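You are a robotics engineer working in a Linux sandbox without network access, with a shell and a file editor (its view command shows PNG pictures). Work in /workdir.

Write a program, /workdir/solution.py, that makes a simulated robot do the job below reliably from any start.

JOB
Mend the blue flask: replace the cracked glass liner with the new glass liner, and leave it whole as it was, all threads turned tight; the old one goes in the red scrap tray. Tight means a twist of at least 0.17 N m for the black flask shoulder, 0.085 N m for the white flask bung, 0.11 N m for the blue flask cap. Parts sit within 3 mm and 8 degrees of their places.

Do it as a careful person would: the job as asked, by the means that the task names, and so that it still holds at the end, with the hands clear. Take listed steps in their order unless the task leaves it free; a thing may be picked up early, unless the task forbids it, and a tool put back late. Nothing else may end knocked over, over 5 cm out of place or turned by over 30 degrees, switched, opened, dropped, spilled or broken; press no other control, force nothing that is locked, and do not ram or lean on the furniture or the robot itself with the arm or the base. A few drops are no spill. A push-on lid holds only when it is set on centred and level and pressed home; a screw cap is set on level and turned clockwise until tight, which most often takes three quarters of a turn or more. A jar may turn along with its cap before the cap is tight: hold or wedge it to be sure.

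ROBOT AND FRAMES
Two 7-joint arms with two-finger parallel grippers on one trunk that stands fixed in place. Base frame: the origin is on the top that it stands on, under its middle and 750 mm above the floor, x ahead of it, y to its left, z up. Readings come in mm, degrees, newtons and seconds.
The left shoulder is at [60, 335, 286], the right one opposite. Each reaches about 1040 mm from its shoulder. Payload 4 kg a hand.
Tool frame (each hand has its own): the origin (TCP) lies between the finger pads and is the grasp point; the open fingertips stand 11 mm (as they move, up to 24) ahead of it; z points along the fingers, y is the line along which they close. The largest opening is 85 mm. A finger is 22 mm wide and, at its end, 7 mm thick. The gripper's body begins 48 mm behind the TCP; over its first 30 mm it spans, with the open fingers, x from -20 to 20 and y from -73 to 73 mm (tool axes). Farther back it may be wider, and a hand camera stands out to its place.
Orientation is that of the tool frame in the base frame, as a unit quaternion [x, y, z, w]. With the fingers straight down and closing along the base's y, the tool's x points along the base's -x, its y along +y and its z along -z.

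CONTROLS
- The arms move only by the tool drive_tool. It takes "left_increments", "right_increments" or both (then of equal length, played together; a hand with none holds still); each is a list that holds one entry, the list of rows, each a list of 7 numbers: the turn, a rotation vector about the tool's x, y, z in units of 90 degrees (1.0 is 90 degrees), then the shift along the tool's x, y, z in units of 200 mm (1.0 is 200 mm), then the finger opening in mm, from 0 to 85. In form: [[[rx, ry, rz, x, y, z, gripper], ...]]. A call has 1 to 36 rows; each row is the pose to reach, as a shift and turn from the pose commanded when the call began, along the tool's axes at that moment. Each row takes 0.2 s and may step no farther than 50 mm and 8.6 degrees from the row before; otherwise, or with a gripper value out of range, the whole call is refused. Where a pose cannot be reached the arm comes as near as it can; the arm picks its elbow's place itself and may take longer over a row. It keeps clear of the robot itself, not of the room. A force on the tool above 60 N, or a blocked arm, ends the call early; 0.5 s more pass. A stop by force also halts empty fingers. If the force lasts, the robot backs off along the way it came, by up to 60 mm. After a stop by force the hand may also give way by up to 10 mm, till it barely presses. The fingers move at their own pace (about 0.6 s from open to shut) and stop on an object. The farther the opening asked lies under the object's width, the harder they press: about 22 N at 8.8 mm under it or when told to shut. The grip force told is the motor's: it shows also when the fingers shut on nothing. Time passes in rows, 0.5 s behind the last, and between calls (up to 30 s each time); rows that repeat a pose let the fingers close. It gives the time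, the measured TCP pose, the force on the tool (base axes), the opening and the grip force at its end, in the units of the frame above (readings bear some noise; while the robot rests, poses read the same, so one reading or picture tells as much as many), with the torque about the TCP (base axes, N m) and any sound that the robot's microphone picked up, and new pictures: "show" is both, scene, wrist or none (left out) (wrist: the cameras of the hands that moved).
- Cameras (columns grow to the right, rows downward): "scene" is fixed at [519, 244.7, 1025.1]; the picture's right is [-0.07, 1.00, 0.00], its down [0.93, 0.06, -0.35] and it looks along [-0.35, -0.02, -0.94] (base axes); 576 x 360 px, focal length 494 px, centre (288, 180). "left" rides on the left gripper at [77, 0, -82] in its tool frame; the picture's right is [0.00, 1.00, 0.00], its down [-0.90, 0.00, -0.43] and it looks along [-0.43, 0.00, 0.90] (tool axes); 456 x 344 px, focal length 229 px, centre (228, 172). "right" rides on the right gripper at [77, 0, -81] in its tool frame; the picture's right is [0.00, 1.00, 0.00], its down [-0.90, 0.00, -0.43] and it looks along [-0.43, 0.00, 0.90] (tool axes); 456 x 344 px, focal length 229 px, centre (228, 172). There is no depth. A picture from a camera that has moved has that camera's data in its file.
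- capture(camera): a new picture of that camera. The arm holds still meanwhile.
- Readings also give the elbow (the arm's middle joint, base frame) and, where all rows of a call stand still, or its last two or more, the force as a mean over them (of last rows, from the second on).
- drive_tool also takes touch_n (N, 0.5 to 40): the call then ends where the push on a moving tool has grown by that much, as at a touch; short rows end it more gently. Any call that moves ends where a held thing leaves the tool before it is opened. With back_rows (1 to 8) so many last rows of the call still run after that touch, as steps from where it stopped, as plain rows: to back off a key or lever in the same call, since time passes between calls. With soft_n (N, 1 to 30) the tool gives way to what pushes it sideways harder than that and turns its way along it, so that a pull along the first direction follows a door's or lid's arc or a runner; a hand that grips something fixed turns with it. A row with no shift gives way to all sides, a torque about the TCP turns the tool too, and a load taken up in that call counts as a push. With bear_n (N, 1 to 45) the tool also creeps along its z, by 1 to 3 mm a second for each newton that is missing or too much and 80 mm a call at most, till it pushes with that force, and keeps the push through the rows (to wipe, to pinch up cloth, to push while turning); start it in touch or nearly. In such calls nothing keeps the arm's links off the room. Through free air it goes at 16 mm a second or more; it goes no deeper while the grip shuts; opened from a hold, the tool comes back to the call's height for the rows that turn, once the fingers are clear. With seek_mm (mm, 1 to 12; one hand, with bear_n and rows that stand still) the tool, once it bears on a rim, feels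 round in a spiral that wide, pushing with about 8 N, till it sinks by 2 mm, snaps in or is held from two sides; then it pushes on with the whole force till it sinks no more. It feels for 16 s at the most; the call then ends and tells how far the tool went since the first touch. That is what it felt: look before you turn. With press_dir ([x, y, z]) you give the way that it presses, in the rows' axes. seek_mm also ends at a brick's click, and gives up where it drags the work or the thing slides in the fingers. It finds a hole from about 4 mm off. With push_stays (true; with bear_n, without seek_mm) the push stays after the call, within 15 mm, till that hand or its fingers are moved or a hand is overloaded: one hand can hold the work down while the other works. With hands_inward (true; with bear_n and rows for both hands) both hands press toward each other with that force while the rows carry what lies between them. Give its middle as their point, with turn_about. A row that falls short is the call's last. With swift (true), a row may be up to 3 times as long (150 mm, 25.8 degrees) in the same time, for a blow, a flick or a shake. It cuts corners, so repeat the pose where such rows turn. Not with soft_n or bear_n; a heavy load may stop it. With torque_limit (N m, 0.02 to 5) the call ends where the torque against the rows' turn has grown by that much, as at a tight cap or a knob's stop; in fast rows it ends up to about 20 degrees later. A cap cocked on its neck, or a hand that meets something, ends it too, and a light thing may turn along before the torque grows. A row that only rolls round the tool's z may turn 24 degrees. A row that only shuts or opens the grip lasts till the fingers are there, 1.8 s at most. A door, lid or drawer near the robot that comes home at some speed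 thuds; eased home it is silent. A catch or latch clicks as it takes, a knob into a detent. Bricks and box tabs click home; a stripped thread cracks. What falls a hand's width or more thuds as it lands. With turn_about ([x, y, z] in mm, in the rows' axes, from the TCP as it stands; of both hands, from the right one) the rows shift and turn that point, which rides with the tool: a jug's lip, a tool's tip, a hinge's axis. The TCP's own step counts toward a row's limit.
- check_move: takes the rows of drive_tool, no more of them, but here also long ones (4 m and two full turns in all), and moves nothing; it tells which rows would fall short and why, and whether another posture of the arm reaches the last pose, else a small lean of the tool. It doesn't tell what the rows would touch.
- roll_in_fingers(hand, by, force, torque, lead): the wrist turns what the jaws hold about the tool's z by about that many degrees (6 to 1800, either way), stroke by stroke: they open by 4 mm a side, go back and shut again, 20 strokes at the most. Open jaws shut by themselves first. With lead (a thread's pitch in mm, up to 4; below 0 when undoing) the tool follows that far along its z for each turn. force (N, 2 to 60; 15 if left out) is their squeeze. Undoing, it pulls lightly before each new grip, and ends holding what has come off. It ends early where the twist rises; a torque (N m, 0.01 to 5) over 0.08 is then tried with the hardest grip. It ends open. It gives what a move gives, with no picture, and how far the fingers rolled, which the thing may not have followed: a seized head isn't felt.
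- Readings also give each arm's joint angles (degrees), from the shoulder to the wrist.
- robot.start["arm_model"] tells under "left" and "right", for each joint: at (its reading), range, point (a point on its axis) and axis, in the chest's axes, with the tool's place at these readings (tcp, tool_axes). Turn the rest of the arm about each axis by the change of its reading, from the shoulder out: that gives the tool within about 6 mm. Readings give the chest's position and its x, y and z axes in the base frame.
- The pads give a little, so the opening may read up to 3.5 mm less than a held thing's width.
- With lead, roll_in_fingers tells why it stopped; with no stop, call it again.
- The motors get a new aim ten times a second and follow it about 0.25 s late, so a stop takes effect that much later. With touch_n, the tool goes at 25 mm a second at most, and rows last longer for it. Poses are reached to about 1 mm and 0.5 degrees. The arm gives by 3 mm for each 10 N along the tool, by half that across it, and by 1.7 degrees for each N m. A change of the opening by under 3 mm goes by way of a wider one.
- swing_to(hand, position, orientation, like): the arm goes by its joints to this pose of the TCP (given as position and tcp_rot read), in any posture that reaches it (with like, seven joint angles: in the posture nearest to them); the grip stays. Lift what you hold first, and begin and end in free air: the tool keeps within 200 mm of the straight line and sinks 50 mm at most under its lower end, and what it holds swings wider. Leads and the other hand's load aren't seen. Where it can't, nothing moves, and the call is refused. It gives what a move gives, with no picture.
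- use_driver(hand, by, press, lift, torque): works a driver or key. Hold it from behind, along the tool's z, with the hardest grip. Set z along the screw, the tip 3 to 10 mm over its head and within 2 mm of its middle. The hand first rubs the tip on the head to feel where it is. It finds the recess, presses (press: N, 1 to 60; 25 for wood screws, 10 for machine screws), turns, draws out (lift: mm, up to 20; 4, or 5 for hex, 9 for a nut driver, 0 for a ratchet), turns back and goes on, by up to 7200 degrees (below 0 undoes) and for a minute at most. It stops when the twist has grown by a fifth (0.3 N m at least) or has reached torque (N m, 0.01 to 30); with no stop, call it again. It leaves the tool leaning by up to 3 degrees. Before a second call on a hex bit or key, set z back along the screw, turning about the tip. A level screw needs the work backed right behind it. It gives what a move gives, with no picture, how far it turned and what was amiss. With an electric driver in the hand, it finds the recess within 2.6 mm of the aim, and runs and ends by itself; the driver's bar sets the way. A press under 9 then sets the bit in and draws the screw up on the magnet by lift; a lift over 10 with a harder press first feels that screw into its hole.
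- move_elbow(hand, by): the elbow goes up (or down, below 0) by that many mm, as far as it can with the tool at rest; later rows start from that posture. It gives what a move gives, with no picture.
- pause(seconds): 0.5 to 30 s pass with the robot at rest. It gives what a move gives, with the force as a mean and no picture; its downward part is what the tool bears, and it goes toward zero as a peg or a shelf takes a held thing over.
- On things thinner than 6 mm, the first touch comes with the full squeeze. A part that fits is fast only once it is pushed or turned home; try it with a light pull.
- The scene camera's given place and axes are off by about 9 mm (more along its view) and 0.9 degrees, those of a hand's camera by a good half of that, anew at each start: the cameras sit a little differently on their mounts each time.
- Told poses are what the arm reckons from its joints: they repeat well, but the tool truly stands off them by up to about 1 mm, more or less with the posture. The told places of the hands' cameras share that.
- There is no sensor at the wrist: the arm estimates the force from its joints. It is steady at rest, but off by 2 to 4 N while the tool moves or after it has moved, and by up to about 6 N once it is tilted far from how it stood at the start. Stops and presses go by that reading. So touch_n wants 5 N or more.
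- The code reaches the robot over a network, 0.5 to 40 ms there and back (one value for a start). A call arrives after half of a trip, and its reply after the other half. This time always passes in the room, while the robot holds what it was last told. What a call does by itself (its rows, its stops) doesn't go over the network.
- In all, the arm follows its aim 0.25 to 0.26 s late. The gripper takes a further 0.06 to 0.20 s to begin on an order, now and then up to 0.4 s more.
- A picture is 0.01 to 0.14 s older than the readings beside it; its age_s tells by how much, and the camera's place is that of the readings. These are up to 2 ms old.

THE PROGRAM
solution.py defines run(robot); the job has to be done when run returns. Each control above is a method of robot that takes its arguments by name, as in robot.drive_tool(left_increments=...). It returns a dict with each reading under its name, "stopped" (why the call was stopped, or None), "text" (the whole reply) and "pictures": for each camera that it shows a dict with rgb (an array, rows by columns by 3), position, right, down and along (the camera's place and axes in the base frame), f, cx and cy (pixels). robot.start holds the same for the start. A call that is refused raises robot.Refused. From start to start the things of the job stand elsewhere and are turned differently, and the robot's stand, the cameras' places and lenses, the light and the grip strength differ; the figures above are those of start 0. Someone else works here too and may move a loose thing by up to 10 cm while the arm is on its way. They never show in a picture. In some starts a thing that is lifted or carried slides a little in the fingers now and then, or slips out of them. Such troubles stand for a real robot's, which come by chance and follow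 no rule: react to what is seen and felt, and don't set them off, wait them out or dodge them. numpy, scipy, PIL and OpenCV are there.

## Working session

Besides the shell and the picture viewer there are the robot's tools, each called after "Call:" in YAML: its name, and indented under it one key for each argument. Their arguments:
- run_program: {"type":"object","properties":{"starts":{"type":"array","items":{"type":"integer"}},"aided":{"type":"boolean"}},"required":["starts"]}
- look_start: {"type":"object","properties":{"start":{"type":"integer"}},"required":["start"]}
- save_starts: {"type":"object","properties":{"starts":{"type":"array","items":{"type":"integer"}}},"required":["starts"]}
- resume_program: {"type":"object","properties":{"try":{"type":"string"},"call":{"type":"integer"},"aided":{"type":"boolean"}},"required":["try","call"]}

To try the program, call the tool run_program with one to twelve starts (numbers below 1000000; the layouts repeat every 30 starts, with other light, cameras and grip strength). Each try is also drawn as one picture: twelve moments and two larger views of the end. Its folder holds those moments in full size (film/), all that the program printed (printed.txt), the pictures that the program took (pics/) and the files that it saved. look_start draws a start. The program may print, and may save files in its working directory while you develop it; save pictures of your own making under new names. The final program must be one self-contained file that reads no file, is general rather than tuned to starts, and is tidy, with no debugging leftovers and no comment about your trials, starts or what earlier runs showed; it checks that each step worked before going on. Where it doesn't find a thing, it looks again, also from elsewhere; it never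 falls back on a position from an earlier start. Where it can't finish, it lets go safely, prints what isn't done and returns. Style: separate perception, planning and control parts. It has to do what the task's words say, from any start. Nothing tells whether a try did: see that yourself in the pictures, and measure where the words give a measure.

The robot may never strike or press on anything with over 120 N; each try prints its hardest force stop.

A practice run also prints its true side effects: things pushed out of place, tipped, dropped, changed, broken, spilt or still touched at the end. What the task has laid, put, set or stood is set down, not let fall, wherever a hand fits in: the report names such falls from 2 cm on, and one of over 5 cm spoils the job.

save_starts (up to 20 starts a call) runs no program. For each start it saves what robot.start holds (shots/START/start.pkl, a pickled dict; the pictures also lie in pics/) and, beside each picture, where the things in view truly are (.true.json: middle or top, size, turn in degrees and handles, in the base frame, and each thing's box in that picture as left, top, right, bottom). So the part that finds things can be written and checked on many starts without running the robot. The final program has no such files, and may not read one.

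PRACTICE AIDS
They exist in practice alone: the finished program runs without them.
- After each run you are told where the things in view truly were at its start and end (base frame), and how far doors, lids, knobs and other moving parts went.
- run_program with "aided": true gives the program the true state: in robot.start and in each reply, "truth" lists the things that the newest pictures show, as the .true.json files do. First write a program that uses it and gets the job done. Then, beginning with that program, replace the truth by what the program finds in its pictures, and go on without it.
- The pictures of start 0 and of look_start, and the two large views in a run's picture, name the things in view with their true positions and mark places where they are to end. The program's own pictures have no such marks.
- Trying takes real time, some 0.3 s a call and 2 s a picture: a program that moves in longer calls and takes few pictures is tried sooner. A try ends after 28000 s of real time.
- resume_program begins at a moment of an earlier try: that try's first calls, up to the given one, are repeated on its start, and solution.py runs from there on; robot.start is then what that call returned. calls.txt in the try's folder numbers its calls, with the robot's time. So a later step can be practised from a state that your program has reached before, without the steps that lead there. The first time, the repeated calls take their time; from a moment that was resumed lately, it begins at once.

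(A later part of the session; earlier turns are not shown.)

```bash
cd /workdir && wc -l src/*.py && cat src/a_base.py src/b_perception.py
```

```text
  114 src/a_base.py
  322 src/b_perception.py
  281 src/c_planning.py
  230 src/d_control.py
  947 total
"""Mend the vacuum flask: swap its cracked glass liner for the new one.

The shoulder is unscrewed together with the bung and the cap that sit tight on
it, the three rings are laid aside, the liners are exchanged, and everything
goes back in reverse order.  Lengths are in mm, angles in degrees.
"""
import math
from collections import namedtuple

import cv2
import numpy as np
from scipy import ndimage, optimize
from scipy.spatial import cKDTree
from scipy.spatial.transform import Rotation

# ----------------------------------------------------------------------------
# The parts
# ----------------------------------------------------------------------------

# An upright round part: its colour, its radius and that of its bore, the
# heights of its foot and top, its taper and the bevel of its top edge.
Drum = namedtuple("Drum", "colour radius bore foot top taper bevel", defaults=(0.0, 0.0))

# The room that something takes up on the bench.
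Post = namedtuple("Post", "xy radius top")

# The parts as they sit in the whole flask, which stands in its holder.
CAP = Drum("blue", 30.0, 0.0, 147.0, 195.0, 1.5, 2.5)
SHOULDER = Drum("black", 32.0, 0.0, 120.0, 147.0)
CASE = Drum("blue", 30.0, 27.5, 40.0, 130.0)
LIP_SEAL = Drum("orange", 20.0, 13.0, 158.0, 169.0)
CENTRING_RING = Drum("yellow", 20.0, 17.0, 148.0, 158.0)
BUFFER_RING = Drum("green", 20.0, 17.0, 139.0, 148.0)

LINER_RADIUS, LINER_BODY, LINER_HEIGHT, LINER_SEAT = 26.5, 127.0, 150.0, 16.0
NECK_RADIUS, MOUTH_RADIUS = 16.2, 13.0
NECK_TOP = LINER_SEAT + LINER_HEIGHT
TRAY_RIM, TRAY_FLOOR = 35.0, 4.0

# What the hand carries as one piece: the part by which it is seen, the height of
# its foot in the flask, its radius, how far that foot hangs under the TCP, the
# range of its width between the shut fingers, and the opening that passes over it.
Load = namedtuple("Load", "name drum seat radius hang widths opening")
TOP = Load("the flask's top", CAP, SHOULDER.foot, 33.0, 36.0, (61.5, 68.0), 80.0)
SEALS = Load("the pair of upper rings", LIP_SEAL, CENTRING_RING.foot, 20.0, 24.0, (36.0, 42.0), 56.0)
BUFFER = Load("the buffer ring", BUFFER_RING, BUFFER_RING.foot, 28.0, 25.5, (5.0, 27.0), 56.0)
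OLD_LINER = Load("the cracked liner", None, LINER_SEAT, LINER_RADIUS, 151.0, (30.0, 36.0), 56.0)
NEW_LINER = OLD_LINER._replace(name="the new liner")


def lowered(drum, by):
    """The same part, standing so much lower."""
    return drum._replace(foot=drum.foot - by, top=drum.top - by)


def flask_posts(xy):
    """The holder's plate and collar, and the flask in it."""
    return [Post(xy, 72.0, 12.0), Post(xy, 42.0, CASE.foot), Post(xy, SHOULDER.radius, CAP.top)]


def liner_posts(xy):
    return [Post(xy, LINER_RADIUS, LINER_BODY + TRAY_FLOOR), Post(xy, NECK_RADIUS, LINER_HEIGHT + TRAY_FLOOR)]


class Failure(Exception):
    """A step could not be done."""


class Slipped(Failure):
    """What the hand carried has left it."""


# ----------------------------------------------------------------------------
# Geometry
# ----------------------------------------------------------------------------

UP = np.array([0.0, 0.0, 1.0])

# A place of the TCP.  The hand camera looks toward `yaw`; `lean` tips the
# fingers that way, about the line along which they close.
Pose = namedtuple("Pose", "point yaw lean", defaults=(0.0,))


def at(xy, z):
    return np.array([xy[0], xy[1], z], float)


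def heading(angle):
    return np.array([math.cos(math.radians(angle)), math.sin(math.radians(angle))])


def bearing(vector):
    return math.degrees(math.atan2(vector[1], vector[0]))


def wrapped(angle):
    return (angle + 180.0) % 360.0 - 180.0


def distance(a, b):
    return float(np.linalg.norm(np.asarray(a, float) - np.asarray(b, float)))


def attitude(yaw, lean=0.0):
    """The tool's axes (as columns) for fingers that point down."""
    turn = Rotation.from_euler("ZY", [yaw, -lean], degrees=True).as_matrix()
    return turn @ np.diag([-1.0, 1.0, -1.0])


def turn_between(a, b):
    """The rotation vector from axes a to axes b, in the axes a."""
    return Rotation.from_matrix(a.T @ b).as_rotvec(degrees=True)


# ----------------------------------------------------------------------------
# Perception
# ----------------------------------------------------------------------------

# Hue, its tolerance and the least saturation of the coloured parts.
PAINTS = {"red": (2.0, 9.0, 0.40), "orange": (21.0, 10.0, 0.42), "yellow": (45.0, 12.0, 0.42),
          "green": (130.0, 35.0, 0.25), "blue": (213.0, 28.0, 0.32)}
# How far a hand camera may sit off its told place: shifts, then turns.
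MOUNT_PLAY = np.array([3.5, 3.5, 9.0, 0.4, 0.4, 0.4])


class Lens:
    """How a hand camera truly sits: a shift and a turn in its own axes."""

    def __init__(self):
        self.error = np.zeros(6)


class View:
    """A picture and the camera that took it."""

    def __init__(self, picture, lens=None):
        self.rgb = balanced(np.asarray(picture["rgb"], np.float32))
        self.lens = lens or Lens()
        self.told_place = np.array(picture["position"], float)
        self.told_axes = Rotation.from_matrix(np.array(
            [picture["right"], picture["down"], picture["along"]], float).T).as_matrix()
        self.focal = picture["f"]
        self.centre = np.array([picture["cx"], picture["cy"]]) - 0.5
        self.shades = {}

    def camera(self, error=None):
        error = self.lens.error if error is None else error
        turn = Rotation.from_rotvec(error[3:], degrees=True).as_matrix()
        return self.told_place + self.told_axes @ error[:3], self.told_axes @ turn

    def project(self, points, error=None):
        place, axes = self.camera(error)
        local = (np.asarray(points, float) - place) @ axes
        depth = np.where(local[..., 2:] > 1.0, local[..., 2:], np.nan)
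        return self.centre + self.focal * local[..., :2] / depth

    def sample(self, image, points):
        """The image's values where the points show in it; NaN outside the picture."""
        return picked(image, self.project(points))

    def shade(self, colour):
        """For each pixel, from 0 to 1, how well it has a colour."""
        if colour not in self.shades:
            self.shades[colour] = shade_of(self.rgb, colour).astype(np.float32)
        return self.shades[colour]


def picked(image, pixels):
    pixels = np.nan_to_num(pixels, nan=-9.0)
    return ndimage.map_coordinates(image, [pixels[..., 1], pixels[..., 0]], order=1, cval=np.nan)


def ramp(values, low, high):
    return np.clip((values - low) / (high - low), 0.0, 1.0)


def balanced(rgb):
    """The picture without its colour cast, going by its greyish pixels."""
    most, least = rgb.max(-1), rgb.min(-1)
    grey = rgb[(most > 50.0) & (most < 215.0) & (least > 0.68 * most)]
    if len(grey) < 500:
        return rgb
    return (rgb / np.median(grey / grey.mean(1, keepdims=True), 0)).clip(0, 255).astype(np.float32)


def shade_of(rgb, colour):
    hue, _, value = np.moveaxis(cv2.cvtColor(rgb, cv2.COLOR_RGB2HSV), -1, 0)
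    saturation = np.ptp(rgb, axis=-1) / (value + 10.0)
    if colour == "black":
        return ramp(value, 75.0, 45.0) * ramp(saturation, 0.4, 0.25)
    middle, tolerance, least = PAINTS[colour]
    return (ramp(np.abs(wrapped(hue - middle)), 1.3 * tolerance, 0.8 * tolerance)
            * ramp(saturation, least - 0.08, least + 0.08))


def grid(centre, reach, step):
    """Places on the bench around a centre, as an array of rows by columns by 2."""
    offsets = [step * np.arange(-(r // step), r // step + 1) for r in np.broadcast_to(reach, 2)]
    return np.stack(np.meshgrid(*offsets, indexing="ij"), -1) + np.asarray(centre, float)[:2]


def raised(places, z):
    return np.concatenate([places, np.full(places.shape[:-1] + (1,), float(z))], -1)


def peak(places, scores):
    best = np.unravel_index(np.argmax(scores), scores.shape)
    return places[best], float(scores[best])


def coloured(view, colour, places, radius, heights, angles=(-50, -25, 0, 25, 50)):
    """The share of a colour on arcs round each place; angles count from the camera's side."""
    toward = view.camera()[0][:2] - places
    toward = toward / (np.linalg.norm(toward, axis=-1, keepdims=True) + 1e-9)
    aside = np.stack([-toward[..., 1], toward[..., 0]], -1)
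    shown = [view.sample(view.shade(colour), raised(
        places + radius * (toward * heading(a)[0] + aside * heading(a)[1]), z))
        for z in heights for a in angles]
    return np.nan_to_num(shown).mean(0)


def drum_likeness(view, drum, places):
    """How much the picture shows a part at each place: its colour, and none around it."""
    all_round = range(0, 360, 30)
    face = (drum.radius + drum.bore) / 2 if drum.bore else drum.radius - 7.0
    top = coloured(view, drum.colour, places, face, [drum.top], all_round)
    side = coloured(view, drum.colour, places, drum.radius, [(drum.foot + 3 * drum.top) / 4])
    around = coloured(view, drum.colour, places, 1.3 * drum.radius, [drum.top], range(90, 271, 30))
    return (0.7 * top + 0.3 * side) * (1.0 - around)


def flask_likeness(view, places):
    """How much the picture shows a blue cap, black band and blue case at each place."""
    band = coloured(view, "black", places, SHOULDER.radius, (128, 139), (-50, 0, 50))
    case = coloured(view, "blue", places, CASE.radius, (55, 80, 100), (-50, 0, 50))
    return drum_likeness(view, CAP, places) * (0.3 + 0.35 * band + 0.35 * case)


def spot_flask(views):
    """The rough place of the whole flask, or None."""
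    places = grid((200.0, 50.0), (250.0, 850.0), 6.0)
    place, likeness = peak(places, sum(flask_likeness(view, places) for view in views))
    return place if likeness > 0.2 else None


def outline(view, drum, xy, count=80):
    """A part's silhouette: points relative to its axis, and outward normals in the picture."""
    circle = np.array([heading(angle) for angle in np.arange(0.0, 360.0, 4.0)])
    points = np.vstack([raised(circle * radius, z) for radius, z in (
        (drum.radius, drum.foot), (drum.radius - drum.taper, drum.top - drum.bevel),
        (drum.radius - drum.taper - drum.bevel, drum.top))])
    pixels = view.project(points + at(xy, 0.0))
    if np.isnan(pixels).any():
        return np.zeros((0, 3)), np.zeros((0, 2))
    hull = cv2.convexHull(pixels.astype(np.float32), returnPoints=False)[:, 0]
    hull = np.append(hull, hull[0])
    sides = np.diff(pixels[hull], axis=0)
    marks = np.concatenate([[0.0], np.cumsum(np.linalg.norm(sides, axis=1))])
    stops = np.linspace(0.0, marks[-1], count, endpoint=False)
    along = sides[np.searchsorted(marks, stops, side="right") - 1]
    return (np.stack([np.interp(stops, marks, column) for column in points[hull].T], 1),
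            np.stack([along[:, 1], -along[:, 0]], 1) / np.linalg.norm(along, axis=1, keepdims=True))


def edges(view, drum, xy, reach):
    """Where a part's colour ends near its expected outline: (points, normals, pixels)."""
    points, normals = outline(view, drum, xy)
    steps = np.arange(-reach - 3.0, reach + 3.1, 0.5)
    expected = view.project(points + at(xy, 0.0))
    track = expected[:, None] + steps[:, None] * normals[:, None]
    rgb = np.stack([picked(view.rgb[..., channel], track) for channel in range(3)], -1)
    shade = picked(view.shade(drum.colour), track)
    slope = np.linalg.norm(np.gradient(rgb, axis=1), axis=-1)[:, 6:-6]
    inside, outside = shade[:, 2:-10], np.maximum(shade[:, 9:-3], shade[:, 12:])
    ending = np.nan_to_num(inside - outside) > 0.6
    rows = np.arange(len(points))
    best = np.argmax(np.nan_to_num(slope) * ending, axis=1).clip(1, slope.shape[1] - 2)
    before, middle, after = (slope[rows, best + k] for k in (-1, 0, 1))
    found = ending[rows, best] & (middle > before) & (middle >= after) & (middle > 4.0)
    between = (after - before)[found] / (4 * middle - 2 * before - 2 * after)[found]
    shift = steps[6:-6][best[found]] + 0.5 * between
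    return points[found], normals[found], expected[found] + shift[:, None] * normals[found]


def fit_outline(views, drum, xy, calibrate=False):
    """(xy, the share of the outline that fits).  It can correct the views' lens as well."""
    lens, share = views[0].lens, 0.0
    for reach in (14.0, 8.0, 4.0, 3.0) if calibrate else (7.0, 3.0, 3.0):
        found = [edges(view, drum, xy, reach) for view in views]
        if sum(len(points) for points, _, _ in found) < 12:
            return xy, 0.0

        def misses(values):
            error = values[2:] if calibrate else None
            return np.concatenate([
                ((view.project(points + at(values, 0.0), error) - pixels) * normals).sum(1)
                for view, (points, normals, pixels) in zip(views, found)])

        def cost(values):
            robust = np.log1p((misses(values) / (0.2 * reach)) ** 2) ** 0.5 * np.sign(misses(values))
            return np.append(robust, values[2:] / MOUNT_PLAY if calibrate else [])

        values = optimize.least_squares(cost, np.append(xy, lens.error if calibrate else [])).x
        xy, share = values[:2], np.sum(np.abs(misses(values)) < 1.2) / (80.0 * len(views))
        if calibrate:
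            lens.error = values[2:]
    return xy, float(share)


def locate(views, drum, around, reach):
    """The exact place of a coloured part near a place, or None."""
    places = grid(around, reach, 1.5 if drum.bore else 4.0)
    xy, likeness = peak(places, sum(drum_likeness(view, drum, places) for view in views))
    if likeness < 0.4:
        return None
    xy, share = fit_outline(views, drum, xy)
    return xy if share > 0.3 else None


def mouth_likeness(view, places, top):
    """How much the picture shows a liner's mouth, a light ring round a hole, at each place."""
    step = places[1, 0, 0] - places[0, 0, 0]
    light = view.sample(np.log(view.rgb.mean(-1) + 25.0), raised(places, top))
    slopes = np.nan_to_num([ndimage.gaussian_filter(light, 0.7 / step, order=order) / step
                            for order in ((1, 0), (0, 1))])
    x, y = (slopes / np.hypot(np.hypot(*slopes), 0.05)).astype(np.float32)
    offsets = grid((0.0, 0.0), NECK_RADIUS + 3.0, step)
    radius = np.linalg.norm(offsets, axis=-1)
    u, v = np.moveaxis(offsets, -1, 0) / np.maximum(radius, step)

    def on_circle(size, *terms):
        weights = np.exp(-0.5 * ((radius - size) / 0.6) ** 2)
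        return sum(cv2.filter2D(field, -1, (kernel * weights / weights.sum()).astype(np.float32),
                                borderType=cv2.BORDER_CONSTANT) for field, kernel in terms)

    def edge_on(size):
        return on_circle(size, (x * x - y * y, u * u - v * v), (x * y, 4 * u * v))

    brighter = on_circle(MOUTH_RADIUS, (x, u), (y, v))
    return (edge_on(MOUTH_RADIUS) + edge_on(NECK_RADIUS) + brighter) / 3.0


def spot_liner(views, around, reach, elsewhere, clutter):
    """The rough place of a liner that stands on the open bench, clear of some posts, or None."""
    places = grid(around, reach, 1.0)
    votes = ndimage.uniform_filter(sum(
        ndimage.maximum_filter(ramp(mouth_likeness(view, places, LINER_HEIGHT), 0.3, 0.6), 5)
        for view in views), 3)
    for post in elsewhere:
        votes[np.linalg.norm(places - post.xy, axis=-1) < post.radius + LINER_RADIUS - 5.0] = 0.0
    for _ in range(8):
        place, count = peak(places, votes)
        if count < 1.3:
            break
        near = clutter[np.linalg.norm(clutter[:, :2] - place, axis=1) < 60.0]
        if np.sum((2.0 * near[:, 2]) ** 2 * (near[:, 3] > 60.0)) < 0.5 * math.pi * 60.0 ** 2:
            return place
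        votes[np.linalg.norm(places - place, axis=-1) < 20.0] = 0.0
    return None


def locate_mouth(view, top, around, reach):
    """The exact place of a liner's mouth at a height, or None."""
    places = grid(around, reach + 25.0, 0.25)
    near = np.linalg.norm(places - around, axis=-1) <= reach
    place, likeness = peak(places, mouth_likeness(view, places, top) * near)
    return place if likeness > 0.4 else None


def tray_floor(views, around, reach):
    """(places, depth): how far each place lies inside the red tray, in mm."""
    places = grid(around, reach, 3.0)
    depth = np.zeros(places.shape[:2])
    for view in views:
        red = cv2.morphologyEx(np.uint8(view.shade("red") > 0.5), cv2.MORPH_OPEN, np.ones((5, 5)))
        outlines = cv2.findContours(red, cv2.RETR_EXTERNAL, cv2.CHAIN_APPROX_SIMPLE)[0]
        if not outlines:
            continue
        largest = max(map(cv2.contourArea, outlines))
        pieces = [piece for piece in outlines if cv2.contourArea(piece) >= 0.2 * largest]
        whole = cv2.fillConvexPoly(np.zeros(red.shape, np.float32), cv2.convexHull(np.vstack(pieces)), 1.0)
        inside = np.all([view.sample(whole, raised(places, z)) > 0.5 for z in (0.0, TRAY_RIM)], 0)
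        if red.sum() > 0.4 * whole.sum():
            depth = np.maximum(depth, 3.0 * ndimage.distance_transform_edt(np.pad(inside, 1))[1:-1, 1:-1])
    return places, depth


def spot_tray(views, around, reach):
    """The place where a liner stands farthest from the tray's walls, or None."""
    places, depth = tray_floor(views, around, reach)
    if depth.max() < LINER_RADIUS + 15.0:
        return None
    return places[depth >= depth.max() - 4.0].mean(0)


def robot_mask(view, capsules):
    """The pixels that the camera's own fingers or other parts of the robot may cover."""
    mask = np.zeros(view.rgb.shape[:2], np.uint8)
    mask[int(0.62 * len(mask)):] = 1
    place, axes = view.camera()
    for begin, end, radius in capsules:
        for point in np.linspace(begin, end, 20):
            depth = (point - place) @ axes[:, 2]
            if depth > 30.0:
                size = 1.15 * radius * view.focal * distance(point, place) ** 0.5 / depth ** 1.5
                cv2.circle(mask, view.project(point).astype(int).tolist(), int(size), 1, -1)
    return mask > 0


def bare_bench(view, capsules):
    """For each pixel, whether it shows the plain grey bench."""
    smooth = cv2.GaussianBlur(view.rgb, (0, 0), 1.2)
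    light = smooth.mean(-1)
    plain = ((np.ptp(smooth, axis=-1) < 0.10 * light + 3.0) & (light > 45.0)
             & (ndimage.morphological_gradient(light, 5) < 0.12 * light + 2.0)
             & ~robot_mask(view, capsules))
    usual = np.median(light[plain]) if plain.any() else 0.0
    return (plain & (light > 0.55 * usual) & (light < 1.45 * usual)).astype(np.float32)


def clutter_of(views, capsules):
    """What stands on the bench or was not seen, as rows of x, y, radius and height.

    A point is empty where the bench or the tray shows through it in two pictures.
    """
    step, levels = 12.0, np.arange(0.0, 300.0, 12.0)
    places = grid((230.0, 0.0), (330.0, 1050.0), step)
    clear = np.zeros(levels.shape + places.shape[:2])
    for view in views:
        bench = bare_bench(view, capsules)
        low = np.maximum(bench, view.shade("red"))
        clear += [view.sample(low if z > TRAY_RIM else bench, raised(places, z)) > 0.5 for z in levels]
    clear[-1] = 2
    heights = levels[np.argmax(clear >= 2, 0)]
    return np.column_stack([places[heights > 0], np.full(np.sum(heights > 0), step / 2),
                            heights[heights > 0]])
```

```bash
cd /workdir && cat src/c_planning.py src/d_control.py; cat tools/log.py; cat tools/off.py
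```

```text
# ----------------------------------------------------------------------------
# Planning
# ----------------------------------------------------------------------------

UPPER_ARM, FOREARM, WRIST_TO_TCP = 420.8, 314.4, 309.5
FOLDED, STRETCHED = 252.0, 728.0        # shoulder to wrist
WRIST_BEND = 112.0
# The wrist's roll runs out where the hand camera is toward the arm's own foot,
# so a yaw is counted from the bearing of the arm and kept within this range.
ROLL_RANGE = (-310.0, -50.0)
SAFE_GAP = 6.0
SHUT, WIDE = 0.0, 85.0
# Heights of the TCP: over the flask, with a liner in the hand, and over everything.
CRUISE, HOIST, ALOFT = 235.0, 330.0, 420.0

MAST = [((0, 0, 0), (0, 0, 80), 48), ((-80, 0, 105), (50, 0, 105), 30),
        ((-10, 0, 110), (-165, 0, 730), 24)]

# An upright line on which a hand works, and the things that it may come near there.
Stand = namedtuple("Stand", "xy heights opening ignore", defaults=((),))


def hand_spheres(point, axes, opening, load=None):
    """The hand and what hangs from it, as (centres, radii)."""
    fingers = [(0, side * y, z, radius) for side in (-1, 1) for y, z, radius in (
        (opening / 2 + 2, 8, 11), (opening / 2 + 10, -18, 16), (opening / 4 + 36, -58, 24))]
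    body = [(0, 0, -100, 44), (-22, 0, -115, 34), (0, 0, -150, 42), (0, 0, -200, 42),
            (0, 0, -255, 48), (0, 0, -310, 52)]
    cameras = [(82, 0, -100, 25), (58, 28, -163, 24), (58, -28, -163, 24)]
    spheres = np.array(fingers + body + cameras, float)
    centres, radii = point + spheres[:, :3] @ axes.T, spheres[:, 3]
    drops = np.arange(load.hang - load.radius, 0.0, -25.0) if load else np.zeros(0)
    return (np.vstack([centres, point - drops[:, None] * UP]),
            np.append(radii, [load.radius for _ in drops]))


def gap_to_capsules(centres, radii, capsules):
    a, b, thick = (np.array(column, float) for column in zip(*capsules))
    line, offset = b - a, centres[:, None] - a
    part = np.clip((offset * line).sum(-1) / np.maximum((line * line).sum(-1), 1e-9), 0, 1)
    gaps = np.linalg.norm(offset - part[..., None] * line, axis=-1) - thick - radii[:, None]
    return float(gaps.min())


def gap_to_posts(centres, radii, posts):
    """posts: rows of x, y, radius and height of things that stand on the bench."""
    if not len(posts):
        return math.inf
    aside = np.linalg.norm(centres[:, None, :2] - posts[:, :2], axis=-1) - posts[:, 2]
    above = centres[:, None, 2] - posts[:, 3]
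    gaps = np.where(aside > 0, np.hypot(aside, np.maximum(above, 0)), np.maximum(aside, above))
    return float((gaps - radii[:, None]).min())


def longest_run(values, passes):
    """The longest unbroken run of values that pass a test."""
    runs, count = ndimage.label([passes(value) for value in values])
    return values[runs == 1 + np.argmax(np.bincount(runs)[1:])] if count else values[:0]


class Arm:
    """What one arm can reach, with its elbow held high."""

    def __init__(self, side, start):
        model = start["arm_model"][side]
        self.outward = 1.0 if side == "left" else -1.0
        self.foot = (np.array(model["point"][0]) + start["chest position"])[:2]
        self.shoulder = at(self.foot, model["point"][1][2] + start["chest position"][2])

    def bearing(self, xy):
        return bearing(np.asarray(xy)[:2] - self.foot)

    def yaws(self, xy, step=10.0):
        """The yaws that the wrist allows over a place."""
        return self.bearing(xy) + np.arange(ROLL_RANGE[0], ROLL_RANGE[1] + 1, step)

    def rest(self):
        """A pose high up and out of the other arm's way."""
        direction = 45.0 * self.outward
        return Pose(at(self.foot + 280.0 * heading(direction), 450.0), direction - 180.0)

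    def elbow(self, wrist):
        line = wrist - self.shoulder
        span = np.clip(np.linalg.norm(line), FOLDED - 40, STRETCHED)
        along = line / np.linalg.norm(line)
        across = UP - along * along[2]
        across /= max(np.linalg.norm(across), 1e-6)
        ahead = (UPPER_ARM ** 2 - FOREARM ** 2 + span ** 2) / (2 * span)
        return self.shoulder + along * ahead + across * math.sqrt(UPPER_ARM ** 2 - ahead ** 2)

    def slack(self, point, axes):
        """How far a pose lies inside the arm's reach; below 0 it is outside."""
        wrist = point - WRIST_TO_TCP * axes[:, 2]
        span = distance(wrist, self.shoulder)
        forearm = wrist - self.elbow(wrist)
        bend = math.degrees(math.acos(np.clip(forearm @ axes[:, 2] / np.linalg.norm(forearm), -1, 1)))
        return min(span - FOLDED, STRETCHED - span, 3.0 * (WRIST_BEND - bend))

    def eased(self, pose):
        """(point, axes) of a pose, tipped toward or away from the arm just enough to be in reach."""
        axes = attitude(pose.yaw, pose.lean)
        hinge = at(heading(self.bearing(pose.point) + 90.0), 0.0)
        for angle in sorted(np.arange(-30.0, 30.1, 0.5), key=abs):
            tipped = Rotation.from_rotvec(angle * hinge, degrees=True).as_matrix() @ axes
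            if self.slack(pose.point, tipped) >= 0:
                return pose.point, tipped
        return pose.point, axes

    def links(self, pose):
        """Upper arm, forearm and hand as capsules."""
        wrist = at(pose.point, pose.point[2] + WRIST_TO_TCP)
        elbow = self.elbow(wrist)
        return [(self.shoulder, elbow, 46.0), (elbow, wrist, 50.0), (wrist, pose.point, 90.0)]


class Planner:
    """Chooses arms, grips, places and paths among the things that are known to be there."""

    def __init__(self, start):
        self.arms = {side: Arm(side, start) for side in ("left", "right")}
        self.resting = {side: arm.links(arm.rest()) for side, arm in self.arms.items()}
        self.fixtures = MAST + [(at(arm.foot, 0.0), arm.shoulder, 50.0) for arm in self.arms.values()]
        self.things = {}
        self.clutter = np.zeros((0, 4))

    def place_of(self, name):
        return self.things[name][0].xy

    def posts(self, ignore=()):
        return [post for name, group in self.things.items() if name not in ignore for post in group]

    def sides_by_distance(self, xy):
        return sorted(self.arms, key=lambda side: distance(self.arms[side].foot, xy))

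    def take_clutter(self, clutter):
        """Keep the clutter that is none of the known things."""
        for post in self.posts() + [Post(np.array(foot[:2]), size + 20.0, 0.0) for foot, _, size in self.fixtures]:
            clutter = clutter[np.linalg.norm(clutter[:, :2] - post.xy, axis=1) > post.radius + 10.0]
        self.clutter = clutter

    def gap(self, side, point, axes, opening, ignore=(), load=None):
        """The least gap from the hand to the robot and the known things, the other arm at rest."""
        centres, radii = hand_spheres(point, axes, opening, load)
        robot = self.fixtures + self.resting["right" if side == "left" else "left"]
        posts = np.reshape([(*post.xy, post.radius, post.top) for post in self.posts(ignore)], (-1, 4))
        return min(gap_to_capsules(centres, radii, robot), gap_to_posts(centres, radii, posts))

    def room(self, point, axes, opening, load=None):
        """The least gap from the hand to the clutter."""
        near = np.abs(self.clutter[:, :2] - point[:2]).max(1) < 170.0
        return gap_to_posts(*hand_spheres(point, axes, opening, load), self.clutter[near])

    def grade(self, side, stand, yaw, lean=0.0):
        """The lesser of slack and spare gap at a stand; below 0 it cannot be worked."""
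        axes = attitude(yaw, lean)
        return min(min(self.arms[side].slack(at(stand.xy, z), axes),
                       self.gap(side, at(stand.xy, z), axes, stand.opening, stand.ignore) - SAFE_GAP)
                   for z in stand.heights)

    def best_yaw(self, side, stand, lean=0.0):
        """(grade, room, yaw) for the yaw that leaves the hand most space at a stand."""
        arm, lowest = self.arms[side], at(stand.xy, min(stand.heights))
        options = [(self.grade(side, stand, yaw, lean),
                    self.room(lowest, attitude(yaw, lean), stand.opening), yaw)
                   for yaw in arm.yaws(stand.xy)]
        return max(options, key=lambda option: (
            option[0] >= 0, 2.0 * min(option[0], 30.0) + min(option[1], 30.0)
            - 0.05 * abs(option[2] - arm.bearing(stand.xy) + 180.0)))

    def yaw_at(self, side, stand, lean=0.0):
        grade, _, yaw = self.best_yaw(side, stand, lean)
        if grade < -SAFE_GAP:
            raise Failure(f"the {side} hand has no room to work at {np.round(stand.xy)}")
        return yaw

    def stroke(self, side, stand, widest=120.0):
        """(low, high): the yaws between which a hand turns a thread, or None."""
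        arm = self.arms[side]
        yaws = longest_run(arm.yaws(stand.xy, 5.0), lambda yaw: self.grade(side, stand, yaw) >= 0)[1:-1]
        if len(yaws) < 7:
            return None
        half = min(yaws[-1] - yaws[0], widest) / 2
        middle = np.clip(arm.bearing(stand.xy) - 180.0, yaws[0] + half, yaws[-1] - half)
        return middle - half, middle + half

    def turner(self, stand):
        """The side that turns a thread most easily."""
        def ease(side):
            stroke = self.stroke(side, stand)
            if stroke is None:
                return -math.inf
            slack = self.arms[side].slack(at(stand.xy, min(stand.heights)), attitude(stroke[0]))
            return stroke[1] - stroke[0] + 2.0 * min(slack, 50.0)

        side = max(self.sides_by_distance(stand.xy), key=ease)
        if ease(side) == -math.inf:
            raise Failure("no hand can turn the flask's top")
        return side

    def carrier(self, sides, *stands):
        """(side, lean) for a hand that works at all the stands with one lean, or None."""
        options = [(min(30.0, *(self.best_yaw(side, stand, lean)[0] for stand in stands)), side, lean)
                   for side in sides for lean in (0.0, 8.0, 16.0, 24.0)]
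        grade, side, lean = max(options, key=lambda option: option[0] - 1.3 * option[2])
        return (side, lean) if grade >= 0 else None

    def parking(self, side, load, near):
        """A free place on the bench where a hand can set a load down, or None."""
        arm = self.arms[side]
        places = grid(near, 560.0, 14.0).reshape(-1, 2)
        spans = np.linalg.norm(places - arm.foot, axis=1)
        places = places[(spans > 275.0) & (spans < 660.0) & (places[:, 0] > arm.foot[0])]
        free = cKDTree(self.clutter[:, :2]).query(places)[0]
        cost = np.linalg.norm(places - near, axis=1) - 2.0 * np.minimum(free, 100.0)
        for post in self.posts():
            apart = np.linalg.norm(places - post.xy, axis=1)
            free = np.minimum(free, apart - max(post.radius, 45.0))
        if NEW_LINER.name in self.things:
            cost -= 1.5 * np.minimum(np.linalg.norm(places - self.place_of(NEW_LINER.name), axis=1), 220.0)
        for xy in places[free > 55.0][np.argsort(cost[free > 55.0])][:60]:
            grade, room, _ = self.best_yaw(side, Stand(xy, (load.hang, 120.0), load.opening))
            if grade >= 10.0 and room >= 10.0:
                return xy
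        return None

    def viewpoints(self, side, xy, z):
        """Three poses from which a hand sees a place from different sides, or none."""
        arm = self.arms[side]

        def free(pose):
            point, axes = arm.eased(pose)
            return (arm.slack(point, axes) >= 0 and axes[2, 2] < -0.95
                    and self.gap(side, point, axes, WIDE) >= SAFE_GAP)

        for ahead in (0.0, 30.0, 60.0, 90.0):
            point = at(xy + (ahead, 0.0), z)
            yaws = longest_run(arm.yaws(point), lambda yaw: free(Pose(point, yaw)))
            if len(yaws) >= 8:
                return [Pose(point, yaw) for yaw in np.linspace(yaws[0], yaws[-1], 3)]
        return []

    def lookouts(self, side, xy):
        """High poses that overlook an arm's part of the bench, the nearest to a place first."""
        arm = self.arms[side]
        poses = [Pose(at(arm.foot + radius * heading(direction), ALOFT), direction - 180.0 + roll)
                 for direction in range(-70, 71, 35) for radius, roll in ((260.0, 0.0), (340.0, 70.0))]
        return sorted((pose for pose in poses
                       if self.grade(side, Stand(pose.point[:2], (ALOFT,), WIDE), pose.yaw) >= 0),
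                      key=lambda pose: distance(pose.point[:2], xy))

    def path(self, side, begin, end, height, opening, ignore=(), load=None):
        """Poses that rise to a height, cross over and sink again."""
        arm = self.arms[side]
        keep_off = min(230.0, *(distance(pose.point[:2], arm.foot) for pose in (begin, end)))
        rolls = [pose.yaw - arm.bearing(pose.point) for pose in (begin, end)]

        def crossing(part, turning, level, bulge):
            first, last = (at(pose.point, max(level, pose.point[2])) for pose in (begin, end))
            point = first + part * (last - first) + (bulge * math.sin(math.pi * part), 0.0, 0.0)
            stretch = max(1.0, keep_off / distance(point[:2], arm.foot))
            point = at(arm.foot + (point[:2] - arm.foot) * stretch, point[2])
            return Pose(point, arm.bearing(point) + np.interp(part, turning, rolls),
                        np.interp(part, turning, (begin.lean, end.lean)))

        def crowding(poses):
            spots = [arm.eased(pose) for pose in poses]
            return sum(3.0 * max(0.0, 20.0 - self.gap(side, *spot, opening, ignore, load))
                       + max(0.0, -self.room(*spot, opening, load)) for spot in spots)

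        best = None
        for level, bulge in ((height, 0.0), (height, 50.0), (height, 110.0), (max(height, HOIST), 0.0)):
            for turning in ((0.0, 1.0), (0.0, 0.1), (0.9, 1.0), (0.4, 0.6)):
                parts = np.union1d(np.linspace(0.0, 1.0, 11), np.linspace(*turning, 9))
                poses = [crossing(part, turning, level, bulge) for part in parts]
                cost = crowding(poses) / len(poses)
                if cost == 0.0:
                    return poses + [end]
                cost += 0.02 * (bulge + level - height) + 0.5 * (turning != (0.0, 1.0))
                if best is None or cost < best[0]:
                    best = cost, poses
        return best[1] + [end]
# ----------------------------------------------------------------------------
# Control
# ----------------------------------------------------------------------------

MAX_CALLS = 1500
MAX_ROWS, ROW_SHIFT, ROW_TURN = 36, 40.0, 8.0
GIVE_PER_NEWTON = 0.3


class Link:
    """The calls to the robot and its latest readings."""

    def __init__(self, robot):
        self.robot = robot
        self.readings = dict(robot.start)
        self.calls_left = MAX_CALLS

    def call(self, name, **arguments):
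        self.calls_left -= 1
        if self.calls_left < 0:
            raise Failure("the job takes far too long")
        try:
            reply = getattr(self.robot, name)(**arguments)
        except self.robot.Refused as refusal:
            raise Failure(f"the robot refused {name}: {refusal}") from None
        self.readings.update(reply)
        return reply

    def look(self, camera, lens=None):
        return View(self.call("capture", camera=camera)["pictures"][camera], lens)


class Hand:
    """Moves one hand.  `pose` is where it is meant to be; rows count from `aim`."""

    def __init__(self, link, planner, side):
        self.link, self.planner, self.side = link, planner, side
        self.arm = planner.arms[side]
        self.lens = Lens()
        self.opening, self.load, self.at_rest = WIDE, None, False
        self.aim, self.pose = (self.point, self.axes), Pose(self.point, self.yaw)

    def reading(self, name):
        return self.link.readings[f"{self.side}_{name}"]

    @property
    def point(self):
        return np.array(self.reading("position"), float)

    @property
    def axes(self):
        return Rotation.from_quat(self.reading("tcp_rot")).as_matrix()

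    @property
    def yaw(self):
        """The measured yaw, counted as the wrist has wound it."""
        wound = self.arm.bearing(self.point) - self.arm.outward * self.reading("joint angles")[6] - 180.0
        return wound + wrapped(bearing(self.axes[:, 1]) - 90.0 - wound)

    def holds(self, load):
        return load.widths[0] <= self.reading("grip_width") <= load.widths[1] and self.opening == SHUT

    def check_load(self):
        if self.load and not self.holds(self.load):
            lost, self.load = self.load, None
            raise Slipped(f"{lost.name} slipped out of the fingers")

    def look(self):
        return self.link.look(self.side, self.lens)

    def look_from(self, pose):
        self.travel(pose, min(pose.point[2], HOIST))
        return self.look()

    # -- rows

    def play(self, rows, **options):
        """Run rows of a turn (degrees) and a shift (mm); gives the reason if they were cut short."""
        self.at_rest = False
        rows = [[*map(float, np.divide(turn, 90.0)), *map(float, np.divide(shift, 200.0)), self.opening]
                for turn, shift in rows]
        stopped = self.link.call("drive_tool", **{f"{self.side}_increments": [rows]}, **options)["stopped"]
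        if stopped:
            self.aim, self.pose = (self.point, self.axes), Pose(self.point, self.yaw, self.pose.lean)
        return stopped

    def stay(self, rows=1, **options):
        return self.play([(np.zeros(3), np.zeros(3))] * rows, **options)

    def move(self, poses, step=ROW_SHIFT, **options):
        """Run through poses on straight lines; gives the reason if that was cut short."""
        spots = stepped(self.aim, [self.arm.eased(pose) for pose in poses], step)
        while spots:
            point, axes = self.aim
            rows = [(turn_between(axes, turned), axes.T @ (place - point)) for place, turned in spots]
            count = next((k for k, row in enumerate(rows) if np.linalg.norm(row[0]) > 170.0), len(rows))
            count = min(count, MAX_ROWS)
            stopped = self.play(rows[:count], **options)
            if stopped:
                return stopped
            self.aim, spots = spots[count - 1], spots[count:]
        self.pose = poses[-1]
        return None

    # -- moves in free air

    def follow(self, route, tolerance=1.0, step=ROW_SHIFT):
        """Follow the poses that route() gives, and make sure that the last one is reached."""
        for _ in range(4):
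            poses = route()
            stopped = self.move(poses, step)
            self.check_load()
            if not stopped:
                return self.settle(tolerance)
            if "left the tool" not in stopped:
                break
        raise Failure(f"the {self.side} arm is held up on its way: {stopped}")

    def settle(self, tolerance):
        point, axes = self.aim
        for attempt in range(4):
            off = distance(self.point, point), np.linalg.norm(turn_between(self.axes, axes))
            if max(off) <= tolerance:
                return
            if attempt == 0:
                self.stay()
            else:
                self.aim = self.point, self.axes
                self.move([self.pose] * 2)
        if distance(self.point, point) > tolerance + 3.0:
            self.aim, self.pose = (self.point, self.axes), Pose(self.point, self.yaw, self.pose.lean)
            raise Failure(f"the {self.side} hand does not get to {point.round()}")

    def go(self, pose, tolerance=1.0, step=ROW_SHIFT):
        self.follow(lambda: [pose], tolerance, step)

    def rise(self, z, step=ROW_SHIFT):
        self.go(self.pose._replace(point=at(self.pose.point, z)), 2.5, step)

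    def travel(self, pose, height, ignore=(), tolerance=2.5):
        """Go to a pose by way of a safe height, and arrive with the elbow up."""
        opening = max(self.opening, self.reading("grip_width"))
        self.follow(lambda: self.planner.path(self.side, self.pose, pose, height, opening, ignore, self.load),
                    tolerance)
        sag = self.arm.elbow(self.point - WRIST_TO_TCP * self.axes[:, 2])[2] - self.reading("elbow")[2]
        if sag > 40.0:
            self.link.call("move_elbow", hand=self.side, by=float(sag))
            self.settle(tolerance)

    def rest(self):
        """Fold the arm out of the way."""
        if not self.at_rest:
            self.travel(self.arm.rest(), 380.0, tolerance=5.0)
            self.at_rest = True

    # -- moves in touch

    def lower(self, z, step, expected=None, touch=7.0):
        """Sink to a height; gives the height at which something was met, or None.

        A touch away from the expected height counts once it is felt a second time.
        """
        def above(height):
            return line._replace(point=at(line.point, height))

        line, met = self.pose, expected
        for _ in range(6):
            stopped = self.move([above(z)], step, touch_n=touch)
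            self.check_load()
            if not stopped:
                return None
            self.pose = above(self.point[2])
            if "left the tool" in stopped:
                continue
            if met is not None and abs(self.point[2] - met) < 2.0:
                break
            met = self.point[2]
            self.move([above(met + 4.0)], 4.0)
            step = min(step, 2.0)
        return self.pose.point[2]

    def grip(self, opening):
        self.opening, self.load = float(opening), None
        if self.stay():
            self.stay()

    def take(self, load):
        """Shut the fingers; tells whether they hold the load."""
        self.grip(SHUT)
        self.load = load if self.holds(load) else None
        return self.load is not None

    def twist(self, by, push, step=12.0, **options):
        """Turn anticlockwise about the upright tool while it pushes; gives the reason of a stop."""
        turns = np.linspace(0.0, -by, math.ceil(abs(by) / step) + 1)[1:] if by else np.zeros(4)
        stopped = self.play([((0.0, 0.0, turn), np.zeros(3)) for turn in turns], bear_n=push, **options)
        if not stopped:
            sunk = self.point[2] - GIVE_PER_NEWTON * self.reading("wrist_force")[2]
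            self.aim = at(self.aim[0], sunk), attitude(by) @ attitude(0.0) @ self.aim[1]
            self.pose = Pose(at(self.pose.point, self.point[2]), self.pose.yaw + by)
        return stopped

    def let_go(self, opening):
        """Ease off a push, then open the fingers."""
        if self.pose.point[2] - self.aim[0][2] > 3.0:
            self.move([self.pose], 4.0)
        self.grip(opening)

    def roll(self, yaw):
        """Turn the open hand about the upright tool."""
        by = yaw - self.pose.yaw
        turns = np.linspace(0.0, -by, math.ceil(abs(by) / 20.0) + 1)[1:]
        if abs(by) > ROW_TURN and not self.play([((0.0, 0.0, turn), np.zeros(3)) for turn in turns]):
            self.aim = self.aim[0], attitude(by) @ attitude(0.0) @ self.aim[1]
            self.pose = self.pose._replace(yaw=yaw)


def stepped(origin, spots, step):
    """(point, axes) along straight lines through spots, no two farther apart than a row."""
    rows = []
    for point, axes in spots:
        turn = turn_between(origin[1], axes)
        count = max(1, math.ceil(distance(point, origin[0]) / step), math.ceil(np.linalg.norm(turn) / ROW_TURN))
        rows += [(origin[0] + part * (point - origin[0]),
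                  origin[1] @ Rotation.from_rotvec(part * turn, degrees=True).as_matrix())
                 for part in np.arange(1, count + 1) / count]
        origin = point, axes
    return rows


_call = Link.call
def logged(self, name, **kw):
    r = _call(self, name, **kw)
    if name == 'check_move': print('   CHECK', r['text'][:900]); return r
    if name != 'capture':
        side = kw.get('hand') or ('left' if 'left_increments' in kw else 'right')
        n = len(kw.get(side+'_increments',[[]])[0])
        print(f"[{r['time']:.1f}] {name[:5]} {side} n={n} p={r[side+'_position']} q={[round(v) for v in r[side+'_joint angles']]} w={r[side+'_grip_width']} {r['stopped'][:70] if r['stopped'] else ''}")
    return r
Link.call = logged
"""offline helpers"""
import json,glob,pickle,re,sys,os
import numpy as np
from PIL import Image, ImageDraw
exec(''.join(open(f'/workdir/src/{n}').read() for n in ('a_base.py','b_perception.py','c_planning.py')))
def load(png, lens=None):
    d=json.load(open(png[:-4]+'.json')); d['rgb']=np.array(Image.open(png).convert('RGB'))
    v=View(d,lens); v.name=png; return v
def truth(s):
    T={}
    for f in glob.glob(f'/workdir/shots/{s%30}/pics/*.true.json'):
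        for t in json.load(open(f))['things']: T[t['name']]=t
    return T
def txy(s,key):
    for n,t in truth(s).items():
        if key in n: return np.array(t.get('centre',t.get('top'))[:2])
def overlay(view, pts, scale=3, colour=(255,255,0), im=None):
    im=im or Image.fromarray(view.rgb.astype(np.uint8)).resize((view.rgb.shape[1]*scale,view.rgb.shape[0]*scale),Image.BICUBIC)
    d=ImageDraw.Draw(im)
    for u,v in (np.asarray(pts)+.5)*scale:
        if np.isfinite(u): d.ellipse((u-1,v-1,u+1,v+1),fill=colour)
    return im
def montage(ims,cols,out):
    w=max(i.width for i in ims); h=max(i.height for i in ims)
    M=Image.new('RGB',(w*cols,h*((len(ims)+cols-1)//cols)))
    for i,im in enumerate(ims): M.paste(im,((i%cols)*w,(i//cols)*h))
    M.save(out)
```

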